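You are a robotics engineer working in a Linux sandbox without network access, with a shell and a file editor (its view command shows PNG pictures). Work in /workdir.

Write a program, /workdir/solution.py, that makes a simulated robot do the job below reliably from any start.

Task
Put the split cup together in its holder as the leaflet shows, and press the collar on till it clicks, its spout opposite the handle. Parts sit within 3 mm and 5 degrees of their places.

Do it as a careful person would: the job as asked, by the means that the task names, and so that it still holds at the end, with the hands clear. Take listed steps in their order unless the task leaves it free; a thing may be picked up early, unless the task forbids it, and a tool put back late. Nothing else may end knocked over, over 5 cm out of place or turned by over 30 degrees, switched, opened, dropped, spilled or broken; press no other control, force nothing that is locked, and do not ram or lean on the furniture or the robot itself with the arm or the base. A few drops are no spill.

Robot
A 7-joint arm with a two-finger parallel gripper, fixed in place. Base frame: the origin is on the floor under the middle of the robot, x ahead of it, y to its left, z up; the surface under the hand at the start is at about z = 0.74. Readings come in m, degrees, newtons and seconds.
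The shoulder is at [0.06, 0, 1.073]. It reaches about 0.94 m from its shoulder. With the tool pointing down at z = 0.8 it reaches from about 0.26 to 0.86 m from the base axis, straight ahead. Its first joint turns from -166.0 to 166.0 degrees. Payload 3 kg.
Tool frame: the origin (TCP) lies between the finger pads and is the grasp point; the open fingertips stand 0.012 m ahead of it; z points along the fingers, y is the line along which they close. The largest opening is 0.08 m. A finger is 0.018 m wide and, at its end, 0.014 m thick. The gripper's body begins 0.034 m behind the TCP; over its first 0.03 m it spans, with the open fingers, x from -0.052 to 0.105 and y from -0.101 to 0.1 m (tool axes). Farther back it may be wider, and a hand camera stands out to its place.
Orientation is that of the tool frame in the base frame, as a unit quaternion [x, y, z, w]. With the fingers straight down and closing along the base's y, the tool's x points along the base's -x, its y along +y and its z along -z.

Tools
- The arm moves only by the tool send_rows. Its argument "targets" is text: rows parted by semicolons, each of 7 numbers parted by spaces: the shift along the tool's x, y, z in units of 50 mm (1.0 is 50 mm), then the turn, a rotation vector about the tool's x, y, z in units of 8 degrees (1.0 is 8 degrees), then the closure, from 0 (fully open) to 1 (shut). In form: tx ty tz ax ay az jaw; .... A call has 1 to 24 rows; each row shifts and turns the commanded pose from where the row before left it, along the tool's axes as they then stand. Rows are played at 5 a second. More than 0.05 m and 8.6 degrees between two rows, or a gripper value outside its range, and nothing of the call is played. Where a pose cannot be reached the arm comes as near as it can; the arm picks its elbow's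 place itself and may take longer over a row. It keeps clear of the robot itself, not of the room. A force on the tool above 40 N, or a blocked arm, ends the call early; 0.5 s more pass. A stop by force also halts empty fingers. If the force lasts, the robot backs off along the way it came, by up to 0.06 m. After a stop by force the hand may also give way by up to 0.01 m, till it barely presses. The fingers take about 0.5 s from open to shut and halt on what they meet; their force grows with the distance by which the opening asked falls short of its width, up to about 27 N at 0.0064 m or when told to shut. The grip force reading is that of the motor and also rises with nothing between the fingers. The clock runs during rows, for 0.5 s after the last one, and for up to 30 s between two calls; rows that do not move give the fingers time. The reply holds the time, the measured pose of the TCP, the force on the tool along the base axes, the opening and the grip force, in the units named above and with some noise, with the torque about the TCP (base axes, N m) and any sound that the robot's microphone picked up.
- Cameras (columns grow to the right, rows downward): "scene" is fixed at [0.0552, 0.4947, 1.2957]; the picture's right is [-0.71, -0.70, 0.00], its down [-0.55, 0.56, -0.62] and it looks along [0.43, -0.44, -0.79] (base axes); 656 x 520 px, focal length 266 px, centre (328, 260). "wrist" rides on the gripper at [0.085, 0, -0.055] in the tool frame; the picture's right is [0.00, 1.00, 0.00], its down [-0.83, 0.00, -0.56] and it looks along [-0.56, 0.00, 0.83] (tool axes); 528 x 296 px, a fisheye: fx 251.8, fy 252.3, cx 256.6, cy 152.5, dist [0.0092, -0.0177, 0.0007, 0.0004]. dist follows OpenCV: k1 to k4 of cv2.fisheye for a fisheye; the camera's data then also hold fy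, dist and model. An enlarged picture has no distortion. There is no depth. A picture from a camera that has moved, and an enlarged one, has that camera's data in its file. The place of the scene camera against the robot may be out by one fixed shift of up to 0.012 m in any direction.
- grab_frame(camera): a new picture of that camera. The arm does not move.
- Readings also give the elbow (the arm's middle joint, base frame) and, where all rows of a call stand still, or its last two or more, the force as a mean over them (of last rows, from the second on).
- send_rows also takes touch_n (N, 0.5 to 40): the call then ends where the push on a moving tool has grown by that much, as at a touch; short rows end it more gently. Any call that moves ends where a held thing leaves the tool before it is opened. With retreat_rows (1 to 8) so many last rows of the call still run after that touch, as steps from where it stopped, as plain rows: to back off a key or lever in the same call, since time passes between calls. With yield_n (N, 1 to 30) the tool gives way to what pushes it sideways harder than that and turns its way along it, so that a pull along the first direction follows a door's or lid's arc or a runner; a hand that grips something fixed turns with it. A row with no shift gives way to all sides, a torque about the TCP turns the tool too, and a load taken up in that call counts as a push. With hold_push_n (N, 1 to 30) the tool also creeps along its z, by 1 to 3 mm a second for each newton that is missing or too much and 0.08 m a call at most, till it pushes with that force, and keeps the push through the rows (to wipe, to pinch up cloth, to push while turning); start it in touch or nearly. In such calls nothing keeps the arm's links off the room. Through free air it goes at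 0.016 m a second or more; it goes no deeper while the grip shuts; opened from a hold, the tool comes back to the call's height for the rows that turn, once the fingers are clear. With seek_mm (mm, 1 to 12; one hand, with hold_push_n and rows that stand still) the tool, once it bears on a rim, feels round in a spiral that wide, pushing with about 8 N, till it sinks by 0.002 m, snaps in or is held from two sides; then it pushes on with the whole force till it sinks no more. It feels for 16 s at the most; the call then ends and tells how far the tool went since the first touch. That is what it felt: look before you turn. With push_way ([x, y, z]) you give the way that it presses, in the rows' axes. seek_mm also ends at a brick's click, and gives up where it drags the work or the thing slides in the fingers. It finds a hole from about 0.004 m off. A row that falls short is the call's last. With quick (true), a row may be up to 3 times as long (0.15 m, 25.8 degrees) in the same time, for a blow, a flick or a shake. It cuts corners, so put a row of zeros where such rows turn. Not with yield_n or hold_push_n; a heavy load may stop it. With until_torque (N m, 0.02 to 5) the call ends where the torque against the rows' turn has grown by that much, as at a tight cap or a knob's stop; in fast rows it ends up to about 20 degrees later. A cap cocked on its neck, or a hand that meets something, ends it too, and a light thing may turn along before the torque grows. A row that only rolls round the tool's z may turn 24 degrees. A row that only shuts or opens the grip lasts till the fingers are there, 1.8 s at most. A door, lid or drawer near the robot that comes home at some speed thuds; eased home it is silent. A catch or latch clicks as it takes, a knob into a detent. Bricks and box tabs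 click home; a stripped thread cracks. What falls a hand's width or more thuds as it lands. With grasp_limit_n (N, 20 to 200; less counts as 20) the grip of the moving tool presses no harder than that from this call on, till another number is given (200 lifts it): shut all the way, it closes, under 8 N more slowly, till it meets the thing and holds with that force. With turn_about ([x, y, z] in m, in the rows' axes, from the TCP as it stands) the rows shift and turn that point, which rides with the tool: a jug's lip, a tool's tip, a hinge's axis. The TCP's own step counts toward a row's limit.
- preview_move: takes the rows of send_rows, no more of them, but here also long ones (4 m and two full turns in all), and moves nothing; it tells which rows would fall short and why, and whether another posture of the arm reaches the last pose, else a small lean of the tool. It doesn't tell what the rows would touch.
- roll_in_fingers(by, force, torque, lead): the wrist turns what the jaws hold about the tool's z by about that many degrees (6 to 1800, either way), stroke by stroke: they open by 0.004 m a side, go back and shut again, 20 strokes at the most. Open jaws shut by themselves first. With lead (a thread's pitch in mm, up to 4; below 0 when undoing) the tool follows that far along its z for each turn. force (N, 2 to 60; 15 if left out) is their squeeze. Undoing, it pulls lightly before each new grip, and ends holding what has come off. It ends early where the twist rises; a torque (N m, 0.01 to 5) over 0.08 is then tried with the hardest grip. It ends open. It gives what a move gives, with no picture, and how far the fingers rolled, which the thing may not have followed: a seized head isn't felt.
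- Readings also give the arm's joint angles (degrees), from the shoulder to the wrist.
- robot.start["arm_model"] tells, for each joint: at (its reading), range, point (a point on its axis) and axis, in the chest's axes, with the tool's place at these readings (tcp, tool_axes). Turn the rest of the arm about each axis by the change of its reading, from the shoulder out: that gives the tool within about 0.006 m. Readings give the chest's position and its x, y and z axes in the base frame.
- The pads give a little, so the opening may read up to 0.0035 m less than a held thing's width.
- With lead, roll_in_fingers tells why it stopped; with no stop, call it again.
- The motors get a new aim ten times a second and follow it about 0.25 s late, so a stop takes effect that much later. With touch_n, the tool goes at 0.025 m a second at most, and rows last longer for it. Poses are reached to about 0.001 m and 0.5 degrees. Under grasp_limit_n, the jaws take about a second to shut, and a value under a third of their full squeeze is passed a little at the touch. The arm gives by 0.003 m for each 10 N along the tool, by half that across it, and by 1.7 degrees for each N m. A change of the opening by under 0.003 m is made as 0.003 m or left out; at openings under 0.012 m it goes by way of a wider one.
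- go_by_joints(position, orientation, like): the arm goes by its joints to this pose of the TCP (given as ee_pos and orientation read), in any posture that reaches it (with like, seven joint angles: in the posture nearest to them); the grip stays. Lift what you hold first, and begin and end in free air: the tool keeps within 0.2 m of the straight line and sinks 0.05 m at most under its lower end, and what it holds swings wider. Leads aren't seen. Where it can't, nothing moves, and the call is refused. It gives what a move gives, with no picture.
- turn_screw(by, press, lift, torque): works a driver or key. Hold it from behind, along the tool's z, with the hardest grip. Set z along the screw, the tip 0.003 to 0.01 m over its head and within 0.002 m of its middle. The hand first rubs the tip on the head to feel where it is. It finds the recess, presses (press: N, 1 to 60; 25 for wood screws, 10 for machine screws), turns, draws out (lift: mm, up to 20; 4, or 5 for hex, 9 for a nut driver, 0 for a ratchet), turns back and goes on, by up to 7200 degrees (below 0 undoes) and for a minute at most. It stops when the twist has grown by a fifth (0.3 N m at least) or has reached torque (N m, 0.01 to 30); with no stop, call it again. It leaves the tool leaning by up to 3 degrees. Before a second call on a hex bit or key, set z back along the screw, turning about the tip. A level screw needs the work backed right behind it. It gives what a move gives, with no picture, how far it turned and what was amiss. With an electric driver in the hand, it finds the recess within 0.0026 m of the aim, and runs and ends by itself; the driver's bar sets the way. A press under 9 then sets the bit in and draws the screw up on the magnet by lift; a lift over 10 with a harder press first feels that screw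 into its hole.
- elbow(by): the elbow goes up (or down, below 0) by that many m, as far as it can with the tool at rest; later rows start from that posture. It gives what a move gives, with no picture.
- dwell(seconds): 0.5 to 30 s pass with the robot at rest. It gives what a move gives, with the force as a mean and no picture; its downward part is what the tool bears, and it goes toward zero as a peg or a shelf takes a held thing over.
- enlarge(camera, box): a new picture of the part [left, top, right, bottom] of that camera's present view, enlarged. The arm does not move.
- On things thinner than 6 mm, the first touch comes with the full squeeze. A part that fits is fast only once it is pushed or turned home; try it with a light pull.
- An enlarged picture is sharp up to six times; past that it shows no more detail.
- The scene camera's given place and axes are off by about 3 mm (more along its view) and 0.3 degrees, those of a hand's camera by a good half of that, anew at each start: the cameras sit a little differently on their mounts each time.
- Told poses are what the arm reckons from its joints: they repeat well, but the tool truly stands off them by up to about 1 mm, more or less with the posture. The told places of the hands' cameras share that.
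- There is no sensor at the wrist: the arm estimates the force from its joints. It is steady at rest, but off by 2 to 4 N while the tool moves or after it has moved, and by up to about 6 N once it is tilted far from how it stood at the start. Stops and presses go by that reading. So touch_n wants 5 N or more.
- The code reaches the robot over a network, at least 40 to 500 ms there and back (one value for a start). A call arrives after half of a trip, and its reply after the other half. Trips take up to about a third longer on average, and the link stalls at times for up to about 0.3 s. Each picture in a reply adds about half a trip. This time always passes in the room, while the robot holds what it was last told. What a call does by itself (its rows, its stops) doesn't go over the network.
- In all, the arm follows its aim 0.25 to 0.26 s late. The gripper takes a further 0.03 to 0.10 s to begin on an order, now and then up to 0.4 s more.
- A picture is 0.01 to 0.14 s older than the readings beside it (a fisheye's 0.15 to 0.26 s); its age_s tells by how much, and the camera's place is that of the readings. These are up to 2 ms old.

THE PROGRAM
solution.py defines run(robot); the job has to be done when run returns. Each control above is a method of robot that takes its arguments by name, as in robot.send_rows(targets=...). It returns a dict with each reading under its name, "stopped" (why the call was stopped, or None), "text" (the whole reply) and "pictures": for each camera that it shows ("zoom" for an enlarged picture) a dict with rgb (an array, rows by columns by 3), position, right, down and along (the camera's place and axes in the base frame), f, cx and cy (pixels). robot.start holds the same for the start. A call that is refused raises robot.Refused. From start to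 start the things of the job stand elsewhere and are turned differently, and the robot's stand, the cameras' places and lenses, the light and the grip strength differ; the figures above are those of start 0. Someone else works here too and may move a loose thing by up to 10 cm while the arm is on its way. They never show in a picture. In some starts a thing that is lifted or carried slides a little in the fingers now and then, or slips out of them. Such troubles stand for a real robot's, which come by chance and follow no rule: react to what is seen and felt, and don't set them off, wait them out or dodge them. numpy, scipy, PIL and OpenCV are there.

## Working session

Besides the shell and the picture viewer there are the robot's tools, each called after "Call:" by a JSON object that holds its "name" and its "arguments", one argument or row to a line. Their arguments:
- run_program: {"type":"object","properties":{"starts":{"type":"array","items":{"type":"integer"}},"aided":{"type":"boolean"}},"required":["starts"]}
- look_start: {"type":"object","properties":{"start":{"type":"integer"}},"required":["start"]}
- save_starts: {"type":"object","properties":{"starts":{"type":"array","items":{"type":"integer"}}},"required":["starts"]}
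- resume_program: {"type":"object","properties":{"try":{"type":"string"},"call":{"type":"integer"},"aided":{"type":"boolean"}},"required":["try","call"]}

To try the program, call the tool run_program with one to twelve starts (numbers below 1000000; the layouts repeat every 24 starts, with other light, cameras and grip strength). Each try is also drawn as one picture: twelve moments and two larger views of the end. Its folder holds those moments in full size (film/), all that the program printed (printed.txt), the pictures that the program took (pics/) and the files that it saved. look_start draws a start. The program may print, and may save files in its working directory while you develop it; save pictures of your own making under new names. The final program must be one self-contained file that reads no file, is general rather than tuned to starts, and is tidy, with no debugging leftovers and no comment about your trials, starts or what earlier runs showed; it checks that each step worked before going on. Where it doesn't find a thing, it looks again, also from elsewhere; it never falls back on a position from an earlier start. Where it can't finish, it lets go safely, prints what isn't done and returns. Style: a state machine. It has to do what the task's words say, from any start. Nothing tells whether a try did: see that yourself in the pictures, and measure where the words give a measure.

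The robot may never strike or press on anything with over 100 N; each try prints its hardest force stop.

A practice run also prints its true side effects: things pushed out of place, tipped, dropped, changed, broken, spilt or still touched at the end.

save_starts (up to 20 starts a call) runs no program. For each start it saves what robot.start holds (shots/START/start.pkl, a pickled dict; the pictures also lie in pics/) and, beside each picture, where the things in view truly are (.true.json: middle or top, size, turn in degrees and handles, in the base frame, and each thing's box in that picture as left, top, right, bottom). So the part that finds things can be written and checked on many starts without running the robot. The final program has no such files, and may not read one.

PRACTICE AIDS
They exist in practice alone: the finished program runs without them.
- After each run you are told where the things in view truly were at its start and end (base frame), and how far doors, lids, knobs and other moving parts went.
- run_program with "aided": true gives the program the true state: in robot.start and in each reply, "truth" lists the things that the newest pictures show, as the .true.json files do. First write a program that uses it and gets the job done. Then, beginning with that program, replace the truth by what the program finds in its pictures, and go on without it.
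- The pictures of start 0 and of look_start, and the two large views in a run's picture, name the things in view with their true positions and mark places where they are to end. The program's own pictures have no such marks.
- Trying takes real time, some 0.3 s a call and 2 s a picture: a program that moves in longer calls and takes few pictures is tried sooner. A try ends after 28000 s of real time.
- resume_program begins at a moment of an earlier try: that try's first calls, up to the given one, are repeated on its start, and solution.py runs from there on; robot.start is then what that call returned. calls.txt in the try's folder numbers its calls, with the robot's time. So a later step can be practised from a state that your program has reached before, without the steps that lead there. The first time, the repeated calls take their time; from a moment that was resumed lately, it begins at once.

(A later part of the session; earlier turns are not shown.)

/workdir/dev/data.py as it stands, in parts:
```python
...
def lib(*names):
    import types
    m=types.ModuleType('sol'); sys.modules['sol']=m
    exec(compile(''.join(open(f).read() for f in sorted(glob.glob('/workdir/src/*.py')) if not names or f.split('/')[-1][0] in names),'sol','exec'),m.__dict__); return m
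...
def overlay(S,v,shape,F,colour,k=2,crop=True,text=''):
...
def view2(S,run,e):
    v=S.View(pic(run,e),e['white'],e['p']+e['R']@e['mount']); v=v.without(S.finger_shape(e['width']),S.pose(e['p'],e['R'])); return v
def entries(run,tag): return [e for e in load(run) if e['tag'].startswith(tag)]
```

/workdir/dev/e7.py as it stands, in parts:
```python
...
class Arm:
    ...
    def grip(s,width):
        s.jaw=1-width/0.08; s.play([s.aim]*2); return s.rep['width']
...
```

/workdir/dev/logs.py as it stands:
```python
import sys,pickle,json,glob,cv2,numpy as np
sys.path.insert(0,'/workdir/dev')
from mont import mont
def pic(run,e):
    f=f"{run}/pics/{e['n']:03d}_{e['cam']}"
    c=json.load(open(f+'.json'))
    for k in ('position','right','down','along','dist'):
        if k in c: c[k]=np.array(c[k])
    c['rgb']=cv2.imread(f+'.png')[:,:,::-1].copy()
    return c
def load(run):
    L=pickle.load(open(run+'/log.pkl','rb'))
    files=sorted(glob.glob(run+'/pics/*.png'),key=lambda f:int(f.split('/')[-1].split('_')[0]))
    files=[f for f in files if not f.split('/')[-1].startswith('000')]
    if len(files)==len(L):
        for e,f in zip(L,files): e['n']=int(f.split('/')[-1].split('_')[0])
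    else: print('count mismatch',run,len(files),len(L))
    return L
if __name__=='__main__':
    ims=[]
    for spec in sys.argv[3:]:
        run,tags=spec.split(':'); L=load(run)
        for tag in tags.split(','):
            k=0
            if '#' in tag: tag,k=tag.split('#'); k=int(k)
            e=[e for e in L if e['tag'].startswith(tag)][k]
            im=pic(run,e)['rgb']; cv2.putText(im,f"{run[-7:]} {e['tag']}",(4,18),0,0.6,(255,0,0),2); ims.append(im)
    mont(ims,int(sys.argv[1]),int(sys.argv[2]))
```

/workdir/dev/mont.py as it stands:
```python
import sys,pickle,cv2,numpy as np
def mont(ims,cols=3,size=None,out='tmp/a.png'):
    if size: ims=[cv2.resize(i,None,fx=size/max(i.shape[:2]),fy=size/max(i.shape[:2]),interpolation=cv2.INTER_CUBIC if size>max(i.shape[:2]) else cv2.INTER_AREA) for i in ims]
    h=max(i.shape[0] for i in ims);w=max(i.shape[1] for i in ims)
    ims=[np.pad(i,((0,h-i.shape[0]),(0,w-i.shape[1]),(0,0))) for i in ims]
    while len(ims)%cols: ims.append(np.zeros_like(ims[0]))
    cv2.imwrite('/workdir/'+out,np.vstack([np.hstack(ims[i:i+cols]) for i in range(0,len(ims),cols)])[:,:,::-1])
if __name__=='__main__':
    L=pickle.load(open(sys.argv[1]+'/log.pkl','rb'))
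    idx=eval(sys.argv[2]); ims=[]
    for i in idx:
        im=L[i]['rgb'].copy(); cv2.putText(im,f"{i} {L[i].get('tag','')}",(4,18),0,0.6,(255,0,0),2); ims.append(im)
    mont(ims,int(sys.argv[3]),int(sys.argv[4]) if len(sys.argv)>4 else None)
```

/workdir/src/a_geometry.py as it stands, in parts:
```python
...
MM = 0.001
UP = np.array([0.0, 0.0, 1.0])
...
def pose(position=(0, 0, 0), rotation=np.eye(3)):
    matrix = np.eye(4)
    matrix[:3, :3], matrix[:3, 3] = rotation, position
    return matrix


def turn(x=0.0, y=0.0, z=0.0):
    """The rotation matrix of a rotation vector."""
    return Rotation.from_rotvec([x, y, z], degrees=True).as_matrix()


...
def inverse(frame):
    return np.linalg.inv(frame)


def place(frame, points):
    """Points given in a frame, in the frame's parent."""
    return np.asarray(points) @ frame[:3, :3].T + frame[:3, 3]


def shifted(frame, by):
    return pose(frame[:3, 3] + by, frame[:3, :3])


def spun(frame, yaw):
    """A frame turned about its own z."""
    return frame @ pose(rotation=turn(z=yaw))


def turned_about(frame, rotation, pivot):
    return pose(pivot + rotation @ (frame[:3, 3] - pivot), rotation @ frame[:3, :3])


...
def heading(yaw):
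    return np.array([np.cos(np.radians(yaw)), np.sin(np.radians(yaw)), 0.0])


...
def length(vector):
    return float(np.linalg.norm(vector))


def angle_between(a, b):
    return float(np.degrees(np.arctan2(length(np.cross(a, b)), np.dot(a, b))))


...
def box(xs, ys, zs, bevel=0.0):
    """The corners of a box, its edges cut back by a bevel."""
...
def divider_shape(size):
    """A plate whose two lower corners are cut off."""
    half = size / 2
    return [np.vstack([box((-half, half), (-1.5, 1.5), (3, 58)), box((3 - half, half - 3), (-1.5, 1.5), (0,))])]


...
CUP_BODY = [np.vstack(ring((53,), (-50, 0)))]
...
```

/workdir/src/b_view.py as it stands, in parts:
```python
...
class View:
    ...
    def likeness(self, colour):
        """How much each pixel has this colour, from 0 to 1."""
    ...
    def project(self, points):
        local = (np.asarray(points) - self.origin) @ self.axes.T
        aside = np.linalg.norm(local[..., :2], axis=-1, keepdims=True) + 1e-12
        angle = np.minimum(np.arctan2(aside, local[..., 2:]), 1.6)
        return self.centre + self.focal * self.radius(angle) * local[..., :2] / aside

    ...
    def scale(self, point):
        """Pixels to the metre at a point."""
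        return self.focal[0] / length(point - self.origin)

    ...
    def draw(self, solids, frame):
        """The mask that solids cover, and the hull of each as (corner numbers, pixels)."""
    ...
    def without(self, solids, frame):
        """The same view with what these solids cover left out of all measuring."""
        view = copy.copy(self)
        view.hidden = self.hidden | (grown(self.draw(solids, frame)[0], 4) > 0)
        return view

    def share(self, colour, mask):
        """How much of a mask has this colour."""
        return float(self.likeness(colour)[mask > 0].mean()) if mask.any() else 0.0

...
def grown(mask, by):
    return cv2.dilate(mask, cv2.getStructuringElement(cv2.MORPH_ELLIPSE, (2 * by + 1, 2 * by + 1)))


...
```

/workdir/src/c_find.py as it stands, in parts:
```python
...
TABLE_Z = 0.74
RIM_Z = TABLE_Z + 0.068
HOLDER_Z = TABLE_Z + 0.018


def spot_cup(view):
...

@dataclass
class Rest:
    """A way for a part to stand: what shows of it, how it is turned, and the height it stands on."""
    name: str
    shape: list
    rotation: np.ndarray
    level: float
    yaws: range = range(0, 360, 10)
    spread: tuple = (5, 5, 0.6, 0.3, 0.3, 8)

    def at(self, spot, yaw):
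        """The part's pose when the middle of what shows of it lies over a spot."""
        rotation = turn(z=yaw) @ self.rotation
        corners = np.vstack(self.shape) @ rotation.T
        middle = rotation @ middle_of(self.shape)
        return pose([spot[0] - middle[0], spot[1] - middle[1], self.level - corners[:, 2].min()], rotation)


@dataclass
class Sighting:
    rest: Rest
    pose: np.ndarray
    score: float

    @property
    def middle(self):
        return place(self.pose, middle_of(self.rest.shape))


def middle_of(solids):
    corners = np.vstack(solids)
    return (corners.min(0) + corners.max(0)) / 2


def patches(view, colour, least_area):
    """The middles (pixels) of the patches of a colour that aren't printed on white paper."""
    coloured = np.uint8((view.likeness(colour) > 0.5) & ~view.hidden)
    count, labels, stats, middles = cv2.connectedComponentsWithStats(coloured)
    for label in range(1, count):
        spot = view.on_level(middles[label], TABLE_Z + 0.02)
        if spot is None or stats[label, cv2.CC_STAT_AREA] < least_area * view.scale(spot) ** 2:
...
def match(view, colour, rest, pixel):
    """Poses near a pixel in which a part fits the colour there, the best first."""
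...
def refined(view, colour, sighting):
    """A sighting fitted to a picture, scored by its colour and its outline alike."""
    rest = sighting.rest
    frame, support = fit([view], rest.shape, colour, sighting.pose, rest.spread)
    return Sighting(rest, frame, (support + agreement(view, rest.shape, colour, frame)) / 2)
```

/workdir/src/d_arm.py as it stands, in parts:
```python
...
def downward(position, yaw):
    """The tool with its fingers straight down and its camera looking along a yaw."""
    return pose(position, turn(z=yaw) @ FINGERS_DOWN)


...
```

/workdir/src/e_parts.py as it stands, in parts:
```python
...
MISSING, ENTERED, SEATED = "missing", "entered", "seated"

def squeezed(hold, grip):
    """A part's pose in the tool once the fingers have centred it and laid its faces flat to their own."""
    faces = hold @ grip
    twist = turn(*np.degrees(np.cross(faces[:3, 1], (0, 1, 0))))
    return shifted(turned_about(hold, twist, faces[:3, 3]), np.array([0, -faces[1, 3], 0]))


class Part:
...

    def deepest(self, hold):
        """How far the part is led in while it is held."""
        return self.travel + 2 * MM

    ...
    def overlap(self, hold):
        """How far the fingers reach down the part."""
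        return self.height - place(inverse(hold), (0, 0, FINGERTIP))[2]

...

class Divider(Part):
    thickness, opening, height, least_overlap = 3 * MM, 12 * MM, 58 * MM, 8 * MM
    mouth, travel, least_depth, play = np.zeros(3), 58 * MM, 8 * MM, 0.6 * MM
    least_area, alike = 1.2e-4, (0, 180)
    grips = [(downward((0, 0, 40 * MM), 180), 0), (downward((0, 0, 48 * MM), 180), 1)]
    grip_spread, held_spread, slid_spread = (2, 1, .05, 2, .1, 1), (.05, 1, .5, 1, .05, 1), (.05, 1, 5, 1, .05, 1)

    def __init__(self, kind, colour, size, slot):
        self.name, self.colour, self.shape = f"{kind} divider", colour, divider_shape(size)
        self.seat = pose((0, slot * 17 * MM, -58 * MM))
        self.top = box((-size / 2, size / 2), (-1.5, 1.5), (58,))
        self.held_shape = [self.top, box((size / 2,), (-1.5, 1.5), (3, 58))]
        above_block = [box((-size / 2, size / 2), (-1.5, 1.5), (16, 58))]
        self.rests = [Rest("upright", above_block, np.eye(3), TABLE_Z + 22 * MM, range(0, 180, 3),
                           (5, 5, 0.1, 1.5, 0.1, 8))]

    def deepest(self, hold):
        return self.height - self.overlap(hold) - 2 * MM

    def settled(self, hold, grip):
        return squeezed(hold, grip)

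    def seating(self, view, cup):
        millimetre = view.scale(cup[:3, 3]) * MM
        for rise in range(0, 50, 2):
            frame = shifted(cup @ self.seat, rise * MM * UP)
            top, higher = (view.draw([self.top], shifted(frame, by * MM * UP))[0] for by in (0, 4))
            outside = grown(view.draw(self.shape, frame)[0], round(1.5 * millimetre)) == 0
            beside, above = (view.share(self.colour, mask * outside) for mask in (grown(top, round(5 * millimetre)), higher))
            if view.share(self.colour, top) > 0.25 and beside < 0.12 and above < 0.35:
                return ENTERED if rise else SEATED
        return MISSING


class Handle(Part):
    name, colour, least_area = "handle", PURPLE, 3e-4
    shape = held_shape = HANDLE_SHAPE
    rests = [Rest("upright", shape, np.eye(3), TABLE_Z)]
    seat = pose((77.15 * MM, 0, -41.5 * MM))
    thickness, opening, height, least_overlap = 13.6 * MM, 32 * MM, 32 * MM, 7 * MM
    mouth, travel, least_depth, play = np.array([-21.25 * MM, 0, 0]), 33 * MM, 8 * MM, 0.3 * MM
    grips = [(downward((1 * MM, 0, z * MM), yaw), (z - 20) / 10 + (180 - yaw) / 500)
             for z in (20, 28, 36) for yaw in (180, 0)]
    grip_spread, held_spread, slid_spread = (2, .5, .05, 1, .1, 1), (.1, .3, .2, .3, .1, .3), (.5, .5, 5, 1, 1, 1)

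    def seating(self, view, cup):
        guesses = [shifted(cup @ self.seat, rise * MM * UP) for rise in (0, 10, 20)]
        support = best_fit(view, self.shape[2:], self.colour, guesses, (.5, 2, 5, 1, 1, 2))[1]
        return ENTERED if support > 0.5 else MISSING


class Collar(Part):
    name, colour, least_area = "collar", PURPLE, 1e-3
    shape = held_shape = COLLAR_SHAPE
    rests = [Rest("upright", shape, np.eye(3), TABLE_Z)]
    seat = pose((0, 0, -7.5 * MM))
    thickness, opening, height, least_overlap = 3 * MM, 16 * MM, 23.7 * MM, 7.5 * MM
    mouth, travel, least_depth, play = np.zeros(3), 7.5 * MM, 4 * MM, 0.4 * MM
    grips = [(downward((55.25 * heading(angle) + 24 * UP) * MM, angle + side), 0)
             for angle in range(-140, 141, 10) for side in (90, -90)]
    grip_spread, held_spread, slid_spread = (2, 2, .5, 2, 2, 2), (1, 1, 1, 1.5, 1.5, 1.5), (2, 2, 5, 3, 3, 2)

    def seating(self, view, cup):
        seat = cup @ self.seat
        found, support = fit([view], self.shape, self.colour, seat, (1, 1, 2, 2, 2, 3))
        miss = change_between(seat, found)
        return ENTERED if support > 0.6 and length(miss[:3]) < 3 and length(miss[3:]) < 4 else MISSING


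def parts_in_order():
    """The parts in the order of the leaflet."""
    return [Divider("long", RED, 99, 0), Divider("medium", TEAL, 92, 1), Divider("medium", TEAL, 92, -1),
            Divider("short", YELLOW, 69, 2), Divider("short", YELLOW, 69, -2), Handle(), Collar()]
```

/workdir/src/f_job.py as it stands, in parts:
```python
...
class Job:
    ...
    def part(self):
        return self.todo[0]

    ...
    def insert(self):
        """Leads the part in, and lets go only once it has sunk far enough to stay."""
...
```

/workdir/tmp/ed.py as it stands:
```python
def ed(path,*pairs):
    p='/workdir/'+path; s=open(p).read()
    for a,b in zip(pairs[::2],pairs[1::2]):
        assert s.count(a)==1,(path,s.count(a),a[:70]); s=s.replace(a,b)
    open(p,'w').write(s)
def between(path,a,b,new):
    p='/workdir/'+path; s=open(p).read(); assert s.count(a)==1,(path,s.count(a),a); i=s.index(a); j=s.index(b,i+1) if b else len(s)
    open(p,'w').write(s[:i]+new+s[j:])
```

View /workdir/tmp/a.png

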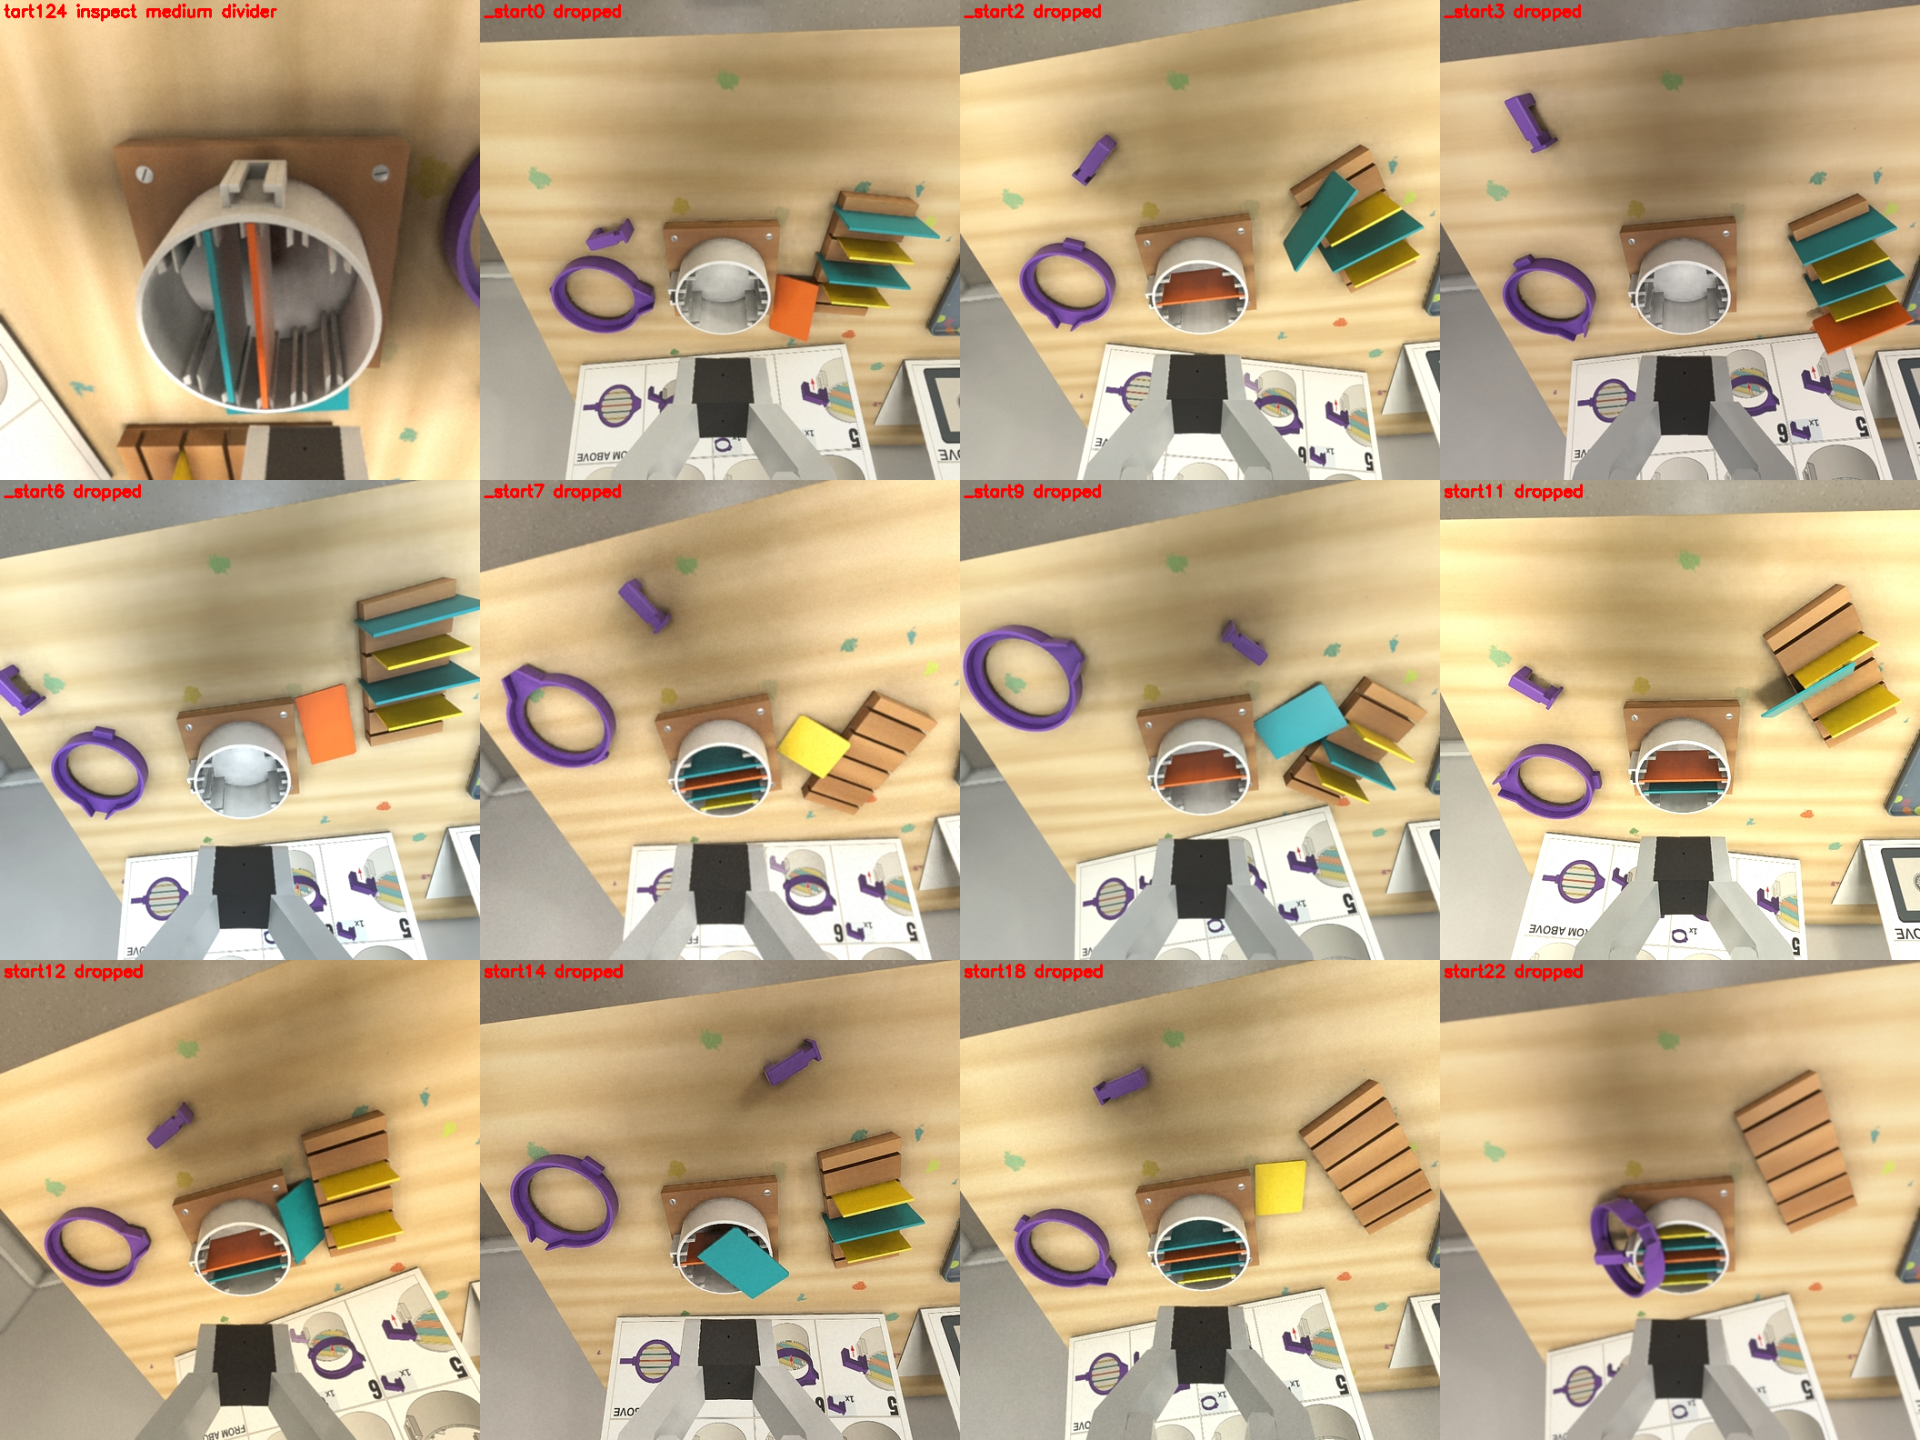

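```bash
cd /workdir; cp -r src src_v1
python3 - <<'E'
import sys; sys.path.insert(0,'tmp')
from ed import *
ed('src/c_find.py','''    """A way for a part to stand: what shows of it, how it is turned, and the height it stands on."""
    name: str
    shape: list
    rotation: np.ndarray
    level: float
''','''    """A way for a part to stand or lie: what shows of it, how it is turned, and the height it rests on."""
    shape: list
    rotation: np.ndarray
    level: float
''')
between('src/c_find.py','@dataclass\nclass Sighting','def middle_of','''@dataclass
class Sighting:
    rest: Rest
    pose: np.ndarray
    score: float

    @property
    def middle(self):
        return place(self.pose, middle_of(self.rest.shape))

    @property
    def fallen(self):
        return angle_between(self.pose[:3, 2], UP) > 40


''')
between('src/e_parts.py','def squeezed','    def deepest(self, hold):\n        """How far','''@dataclass
class Grip:
    """A way to hold a part."""
    pose: np.ndarray        # of the tool, in the part's frame
    width: float            # of the part there
    opening: float          # of the fingers around it
    drawback: float = 0.0

    def squeezed(self, hold):
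        """A part's pose in the tool once the fingers have centred it and laid its faces flat to their own."""
        faces = hold @ self.pose
        twist = turn(*np.degrees(np.cross(faces[:3, 1], (0, 1, 0))))
        return shifted(turned_about(hold, twist, faces[:3, 3]), np.array([0, -faces[1, 3], 0]))


class Part:
    """A part of the cup. Its seat is a pose in the cup's frame."""
    name: str
    colour: tuple
    shape: list
    held_shape: list        # what shows of it in its colour between the fingers
    least_area: float       # of its patch in a picture
    rests: list             # as it is laid out,
    fallen_rests: list      # as it may lie after a slip,
    rests_on_cup: list      # and on top of the cup
    grips: list             # by which it can be fitted,
    fallen_grips: list      # and by which it is taken when it has fallen over
    seat: np.ndarray
    height: float
    least_overlap: float    # with the fingers, for it to be carried on
    mouth: np.ndarray       # the point of it that enters first
    travel: float           # from entering to its seat
    least_depth: float      # before it may be let go
    play: float             # with which it enters
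    grip_spread: tuple      # of its pose: as it is gripped,
    held_spread: tuple      # as it is carried,
    slid_spread: tuple      # and after sliding in the fingers
    alike = (0,)            # turns that leave it the same

    def sight(self, view, rests, expected=None):
        """The best sighting of the part in a picture, or None; of two alike, the one near where it is expected."""
        def distance(sighting):
            return 0 if expected is None else length((sighting.middle - expected)[:2])

        def merit(sighting):
            return sighting.score - 4 * np.clip(distance(sighting), 0.015, 0.06)

        def best_from(seeds, rest):
            rough = [sighting for seed in seeds for sighting in match(view, self.colour, rest, seed)[:3]]
            return [refined(view, self.colour, s) for s in sorted(rough, key=merit)[-6:] if s.score > 0.2]

        seeds = list(patches(view, self.colour, self.least_area))
        found = [sighting for rest in rests for sighting in best_from(seeds, rest)]
        again = ([max(found, key=merit).middle] if found else []) + ([] if expected is None else [expected])
        found += [sighting for rest in rests for sighting in best_from(map(view.project, again), rest)]
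        if found and expected is not None:
            found = [refined(view, self.colour, guess) for rough in (max(found, key=merit), min(found, key=distance))
                     for guess in self.close_guesses(rough)]
        return max(found, key=merit, default=None)

    def close_guesses(self, rough):
        """What a rough sighting may turn out to be from close above."""
        return [rough]

''')
between('src/e_parts.py','class Divider','class Handle','''class Divider(Part):
    height, least_overlap = 58 * MM, 8 * MM
    mouth, travel, least_depth, play = np.zeros(3), 58 * MM, 8 * MM, 0.6 * MM
    least_area, alike = 1.2e-4, (0, 180)
    grips = [Grip(downward((0, 0, z * MM), 180), 3 * MM, 12 * MM, (z - 40) / 8) for z in (40, 48)]
    fallen_grips = [Grip(pose(rotation=turn(x=-90)) @ downward((0, -29 * MM, 10 * MM), yaw), 58 * MM, 70 * MM)
                    for yaw in (0, 180)]
    grip_spread, held_spread, slid_spread = (2, 1, .05, 2, .1, 1), (.05, 1, .5, 1, .05, 1), (.05, 1, 5, 1, .05, 1)

    def __init__(self, kind, colour, size, slot):
        self.name, self.colour, self.shape = f"{kind} divider", colour, divider_shape(size)
        self.seat = pose((0, slot * 17 * MM, -58 * MM))
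        self.top = box((-size / 2, size / 2), (-1.5, 1.5), (58,))
        self.held_shape = [self.top, box((size / 2,), (-1.5, 1.5), (3, 58))]
        above_block = [box((-size / 2, size / 2), (-1.5, 1.5), (16, 58))]
        self.rests = [Rest(above_block, np.eye(3), BLOCK_Z, range(0, 180, 3), (5, 5, 0.1, 1.5, 0.1, 8))]
        *self.fallen_rests, on_cup = [
            Rest(self.shape, turn(x=tilt), level, range(0, 180 if tilt == 90 else 360, 10), (8, 8, 8, 15, 8, 15))
            for tilt, level in ((90, TABLE_Z), (90, BLOCK_Z), (65, TABLE_Z), (35, BLOCK_Z), (90, RIM_Z))]
        self.rests_on_cup = [on_cup]

    def close_guesses(self, rough):
        if rough.rest in self.rests:
            return [Sighting(replace(rough.rest, shape=shape), spun(rough.pose, yaw) @ pose((x * MM, 0, 0)), 0)
                    for shape in (self.shape, self.held_shape) for yaw in self.alike for x in (0, -6, 6)]
        return [rough, replace(rough, pose=rough.pose @ pose(self.height * UP, turn(y=180)))]

    def deepest(self, hold):
        return self.height - self.overlap(hold) - 2 * MM

    def settled(self, hold, grip):
        return grip.squeezed(hold)

    def seating(self, view, cup):
        millimetre, inside = view.scale(cup[:3, 3]) * MM, view.draw(CUP_BODY, cup)[0]
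        for rise in range(0, 50, 2):
            frame = shifted(cup @ self.seat, rise * MM * UP)
            top, higher = (view.draw([self.top], shifted(frame, by * MM * UP))[0] for by in (0, 4))
            around = inside * (grown(view.draw(self.shape, frame)[0], round(1.5 * millimetre)) == 0)
            beside = view.share(self.colour, around * grown(top, round(5 * millimetre)))
            if view.share(self.colour, top) > 0.25 and beside < 0.12 and view.share(self.colour, around * higher) < 0.35:
                return ENTERED if rise else SEATED
        return MISSING


''')
ed('src/c_find.py','@dataclass\nclass Rest','@dataclass(eq=False)\nclass Rest','HOLDER_Z = TABLE_Z + 0.018\n','HOLDER_Z = TABLE_Z + 0.018\nBLOCK_Z = TABLE_Z + 0.022\n')
ed('src/e_parts.py','''    rests = [Rest("upright", shape, np.eye(3), TABLE_Z)]
    seat = pose((77.15 * MM, 0, -41.5 * MM))
    thickness, opening, height, least_overlap = 13.6 * MM, 32 * MM, 32 * MM, 7 * MM
''','''    rests = [Rest(shape, np.eye(3), TABLE_Z)]
    fallen_rests, rests_on_cup = [], []
    seat = pose((77.15 * MM, 0, -41.5 * MM))
    height, least_overlap = 32 * MM, 7 * MM
''','''    grips = [(downward((1 * MM, 0, z * MM), yaw), (z - 20) / 10 + (180 - yaw) / 500)''','''    grips = [Grip(downward((1 * MM, 0, z * MM), yaw), 13.6 * MM, 32 * MM, (z - 20) / 10 + (180 - yaw) / 500)''',
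'''    rests = [Rest("upright", shape, np.eye(3), TABLE_Z)]
    seat = pose((0, 0, -7.5 * MM))
    thickness, opening, height, least_overlap = 3 * MM, 16 * MM, 23.7 * MM, 7.5 * MM
''','''    rests = [Rest(shape, np.eye(3), TABLE_Z)]
    fallen_rests, rests_on_cup = [], []
    seat = pose((0, 0, -7.5 * MM))
    height, least_overlap = 23.7 * MM, 7.5 * MM
''','''[(downward((55.25 * heading(angle) + 24 * UP) * MM, angle + side), 0)''','''[Grip(downward((55.25 * heading(angle) + 24 * UP) * MM, angle + side), 3 * MM, 16 * MM)''')
E
cat > tmp/fall.py <<'E'
import sys,time; sys.path.insert(0,'dev')
from data import *
S=lib('a','b','c','d','e'); P=S.parts_in_order()
ims=[]
cases=[('034_start%d'%s,'dropped',2,k) for s,k in [(0,0),(2,1),(3,0),(6,0),(7,3),(9,1),(11,1),(12,1),(14,1),(18,3)]]+[('037_start139','find medium',-7,1),('037_start139','approach medium',-1,1)]
for run,tag,i,k in cases:
    run='runs/'+run; e=entries(run,tag)[i]; part=P[k]; t=time.time()
    v=view2(S,run,e); o=v.without(S.CUP_BODY,e['cup'])
    R=[part.sight(o,part.rests),part.sight(o,part.fallen_rests),part.sight(v,part.rests_on_cup)]
    print(run,*['%.2f %s t%.0f |'%(s.score,np.round(S.place(S.inverse(e['cup']),s.middle)*1000+(0,0,68)),S.angle_between(s.pose[:3,2],S.UP)) if s else '-' for s in R],'%.1fs'%(time.time()-t))
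    s=max([s for s in R[1:] if s],key=lambda s:s.score)
    ims.append(overlay(S,v,s.rest.shape,s.pose,part.colour,4 if v.size[0]<300 else 1,True,'%.2f'%s.score))
mont(ims,6,320)
E
python3 tmp/fall.py
```

```text
runs/034_start0 0.41 [-72.   1.  43.] t0 | 0.91 [-95.  69.   6.] t118 | 0.57 [-79.  18.  61.] t115 | 0.5s
runs/034_start2 0.84 [-186.  -33.   43.] t2 | 0.84 [-187.  -31.   38.] t14 | 0.74 [-122.  -73.   63.] t121 | 1.3s
runs/034_start3 0.54 [-219.   84.   43.] t1 | 0.75 [-219.   81.   49.] t27 | 0.60 [-203.   49.   69.] t87 | 0.5s
runs/034_start6 0.37 [-117.  -45.   43.] t0 | 0.94 [-106.  -20.    3.] t90 | 0.61 [-92. -54.  62.] t100 | 0.5s
runs/034_start7 0.39 [-123.  -17.   43.] t0 | 0.89 [-110.   13.   13.] t93 | 0.66 [-101.  -21.   63.] t91 | 0.5s
runs/034_start9 0.47 [-99. -54.  43.] t0 | 0.93 [-118.  -25.   16.] t80 | 0.69 [-99. -52.  66.] t97 | 1.0s
runs/034_start11 0.37 [-122.  -98.   43.] t0 | 0.87 [-129.  -91.   42.] t38 | 0.24 [10. -2. 62.] t98 | 0.9s
runs/034_start12 0.62 [-51. -34.  43.] t0 | 0.95 [-72. -11.  39.] t52 | 0.57 [-79. -44.  80.] t55 | 1.0s
runs/034_start14 0.88 [-167.  -14.   43.] t1 | 0.94 [-30.  42.  29.] t82 | 0.86 [-22.  11.  65.] t91 | 1.1s
runs/034_start18 0.38 [-105.  -74.   43.] t0 | 0.96 [-102.  -29.   -6.] t90 | 0.49 [-82. -78.  69.] t91 | 0.5s
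runs/037_start139 0.40 [-123.  -13.   43.] t0 | 0.96 [-92.   8.  15.] t69 | 0.67 [-112.  -16.   61.] t101 | 1.3s
runs/037_start139 0.33 [-67.   4.  43.] t0 | 0.94 [-92.  10.   9.] t67 | 0.36 [-53.  33.  81.] t68 | 2.1s
```

View /workdir/tmp/a.png

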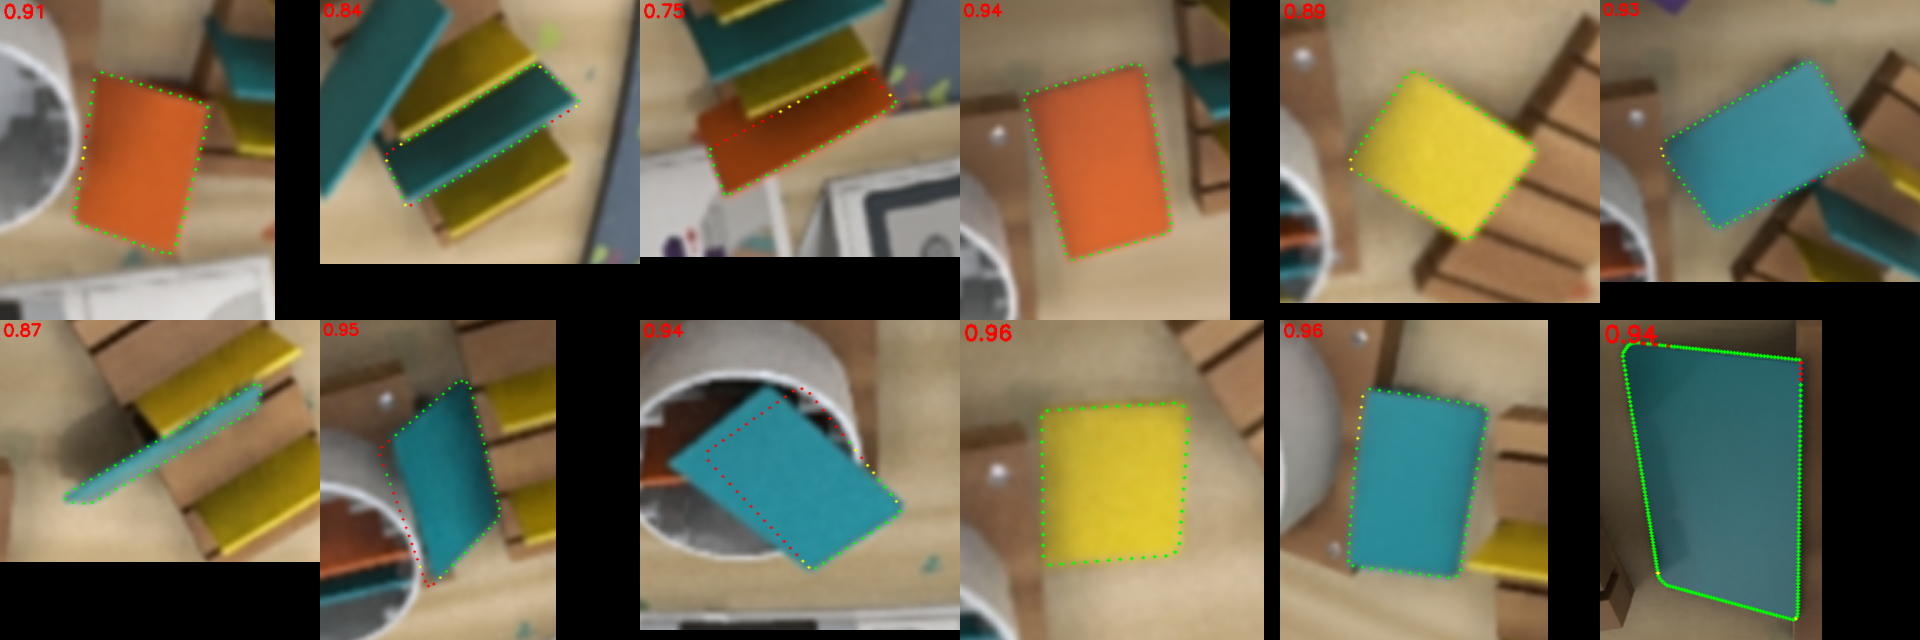

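```bash
cd /workdir; cat > tmp/tab.py <<'E'
import sys,time; sys.path.insert(0,'dev')
from data import *
S=lib('a','b','c','d','e')
ims=[]
for run in sorted(glob.glob('runs/03[67]_*'))[::2]:
    e=entries(run,'find')[-1]; v=view2(S,run,e)
    pts=S.place(e['cup'],np.array([(x,y,-68) for x in range(-100,100,5) for y in range(-200,-90,5)])/1000)
    px=v.project(pts).astype(int); h=v.hsv[px[:,1],px[:,0]]
    print(run[-8:],np.percentile(h[:,0],[3,50,97]),np.percentile(h[:,1],[3,50,97]))
    ims.append((np.clip(v.rgb,0,255)*(.25+.75*v.likeness((40,11,.2,.56))[...,None])).astype(np.uint8))
mont(ims,4,480)
E
python3 tmp/tab.py; sed -i 's/^def mont(\(.*\)/def mont(\1/' dev/mont.py; cat dev/mont.py
```

```text
start122 [34.67 36.51 38.84] [0.28 0.34 0.38]
start124 [ 26.06  35.22 323.72] [0.17 0.33 0.55]
start126 [33.62 36.37 39.38] [0.29 0.34 0.38]
start128 [34.4  35.69 37.63] [0.29 0.34 0.37]
start130 [34.52 36.13 38.69] [0.28 0.34 0.39]
start132 [34.07 36.44 39.2 ] [0.28 0.34 0.39]
start133 [34.59 35.98 38.26] [0.27 0.34 0.37]
start135 [33.83 36.02 38.75] [0.29 0.34 0.38]
start137 [33.94 35.61 37.92] [0.29 0.34 0.38]
start139 [35.17 36.55 39.23] [0.27 0.34 0.39]
start141 [33.35 35.87 38.21] [0.28 0.34 0.39]
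start143 [34.25 36.14 38.68] [0.29 0.35 0.39]
import sys,pickle,cv2,numpy as np
def mont(ims,cols=3,size=None,out='tmp/a.png'):
    if size: ims=[cv2.resize(i,None,fx=size/max(i.shape[:2]),fy=size/max(i.shape[:2]),interpolation=cv2.INTER_CUBIC if size>max(i.shape[:2]) else cv2.INTER_AREA) for i in ims]
    h=max(i.shape[0] for i in ims);w=max(i.shape[1] for i in ims)
    ims=[np.pad(i,((0,h-i.shape[0]),(0,w-i.shape[1]),(0,0))) for i in ims]
    while len(ims)%cols: ims.append(np.zeros_like(ims[0]))
    cv2.imwrite('/workdir/'+out,np.vstack([np.hstack(ims[i:i+cols]) for i in range(0,len(ims),cols)])[:,:,::-1])
if __name__=='__main__':
    L=pickle.load(open(sys.argv[1]+'/log.pkl','rb'))
    idx=eval(sys.argv[2]); ims=[]
    for i in idx:
        im=L[i]['rgb'].copy(); cv2.putText(im,f"{i} {L[i].get('tag','')}",(4,18),0,0.6,(255,0,0),2); ims.append(im)
    mont(ims,int(sys.argv[3]),int(sys.argv[4]) if len(sys.argv)>4 else None)
```

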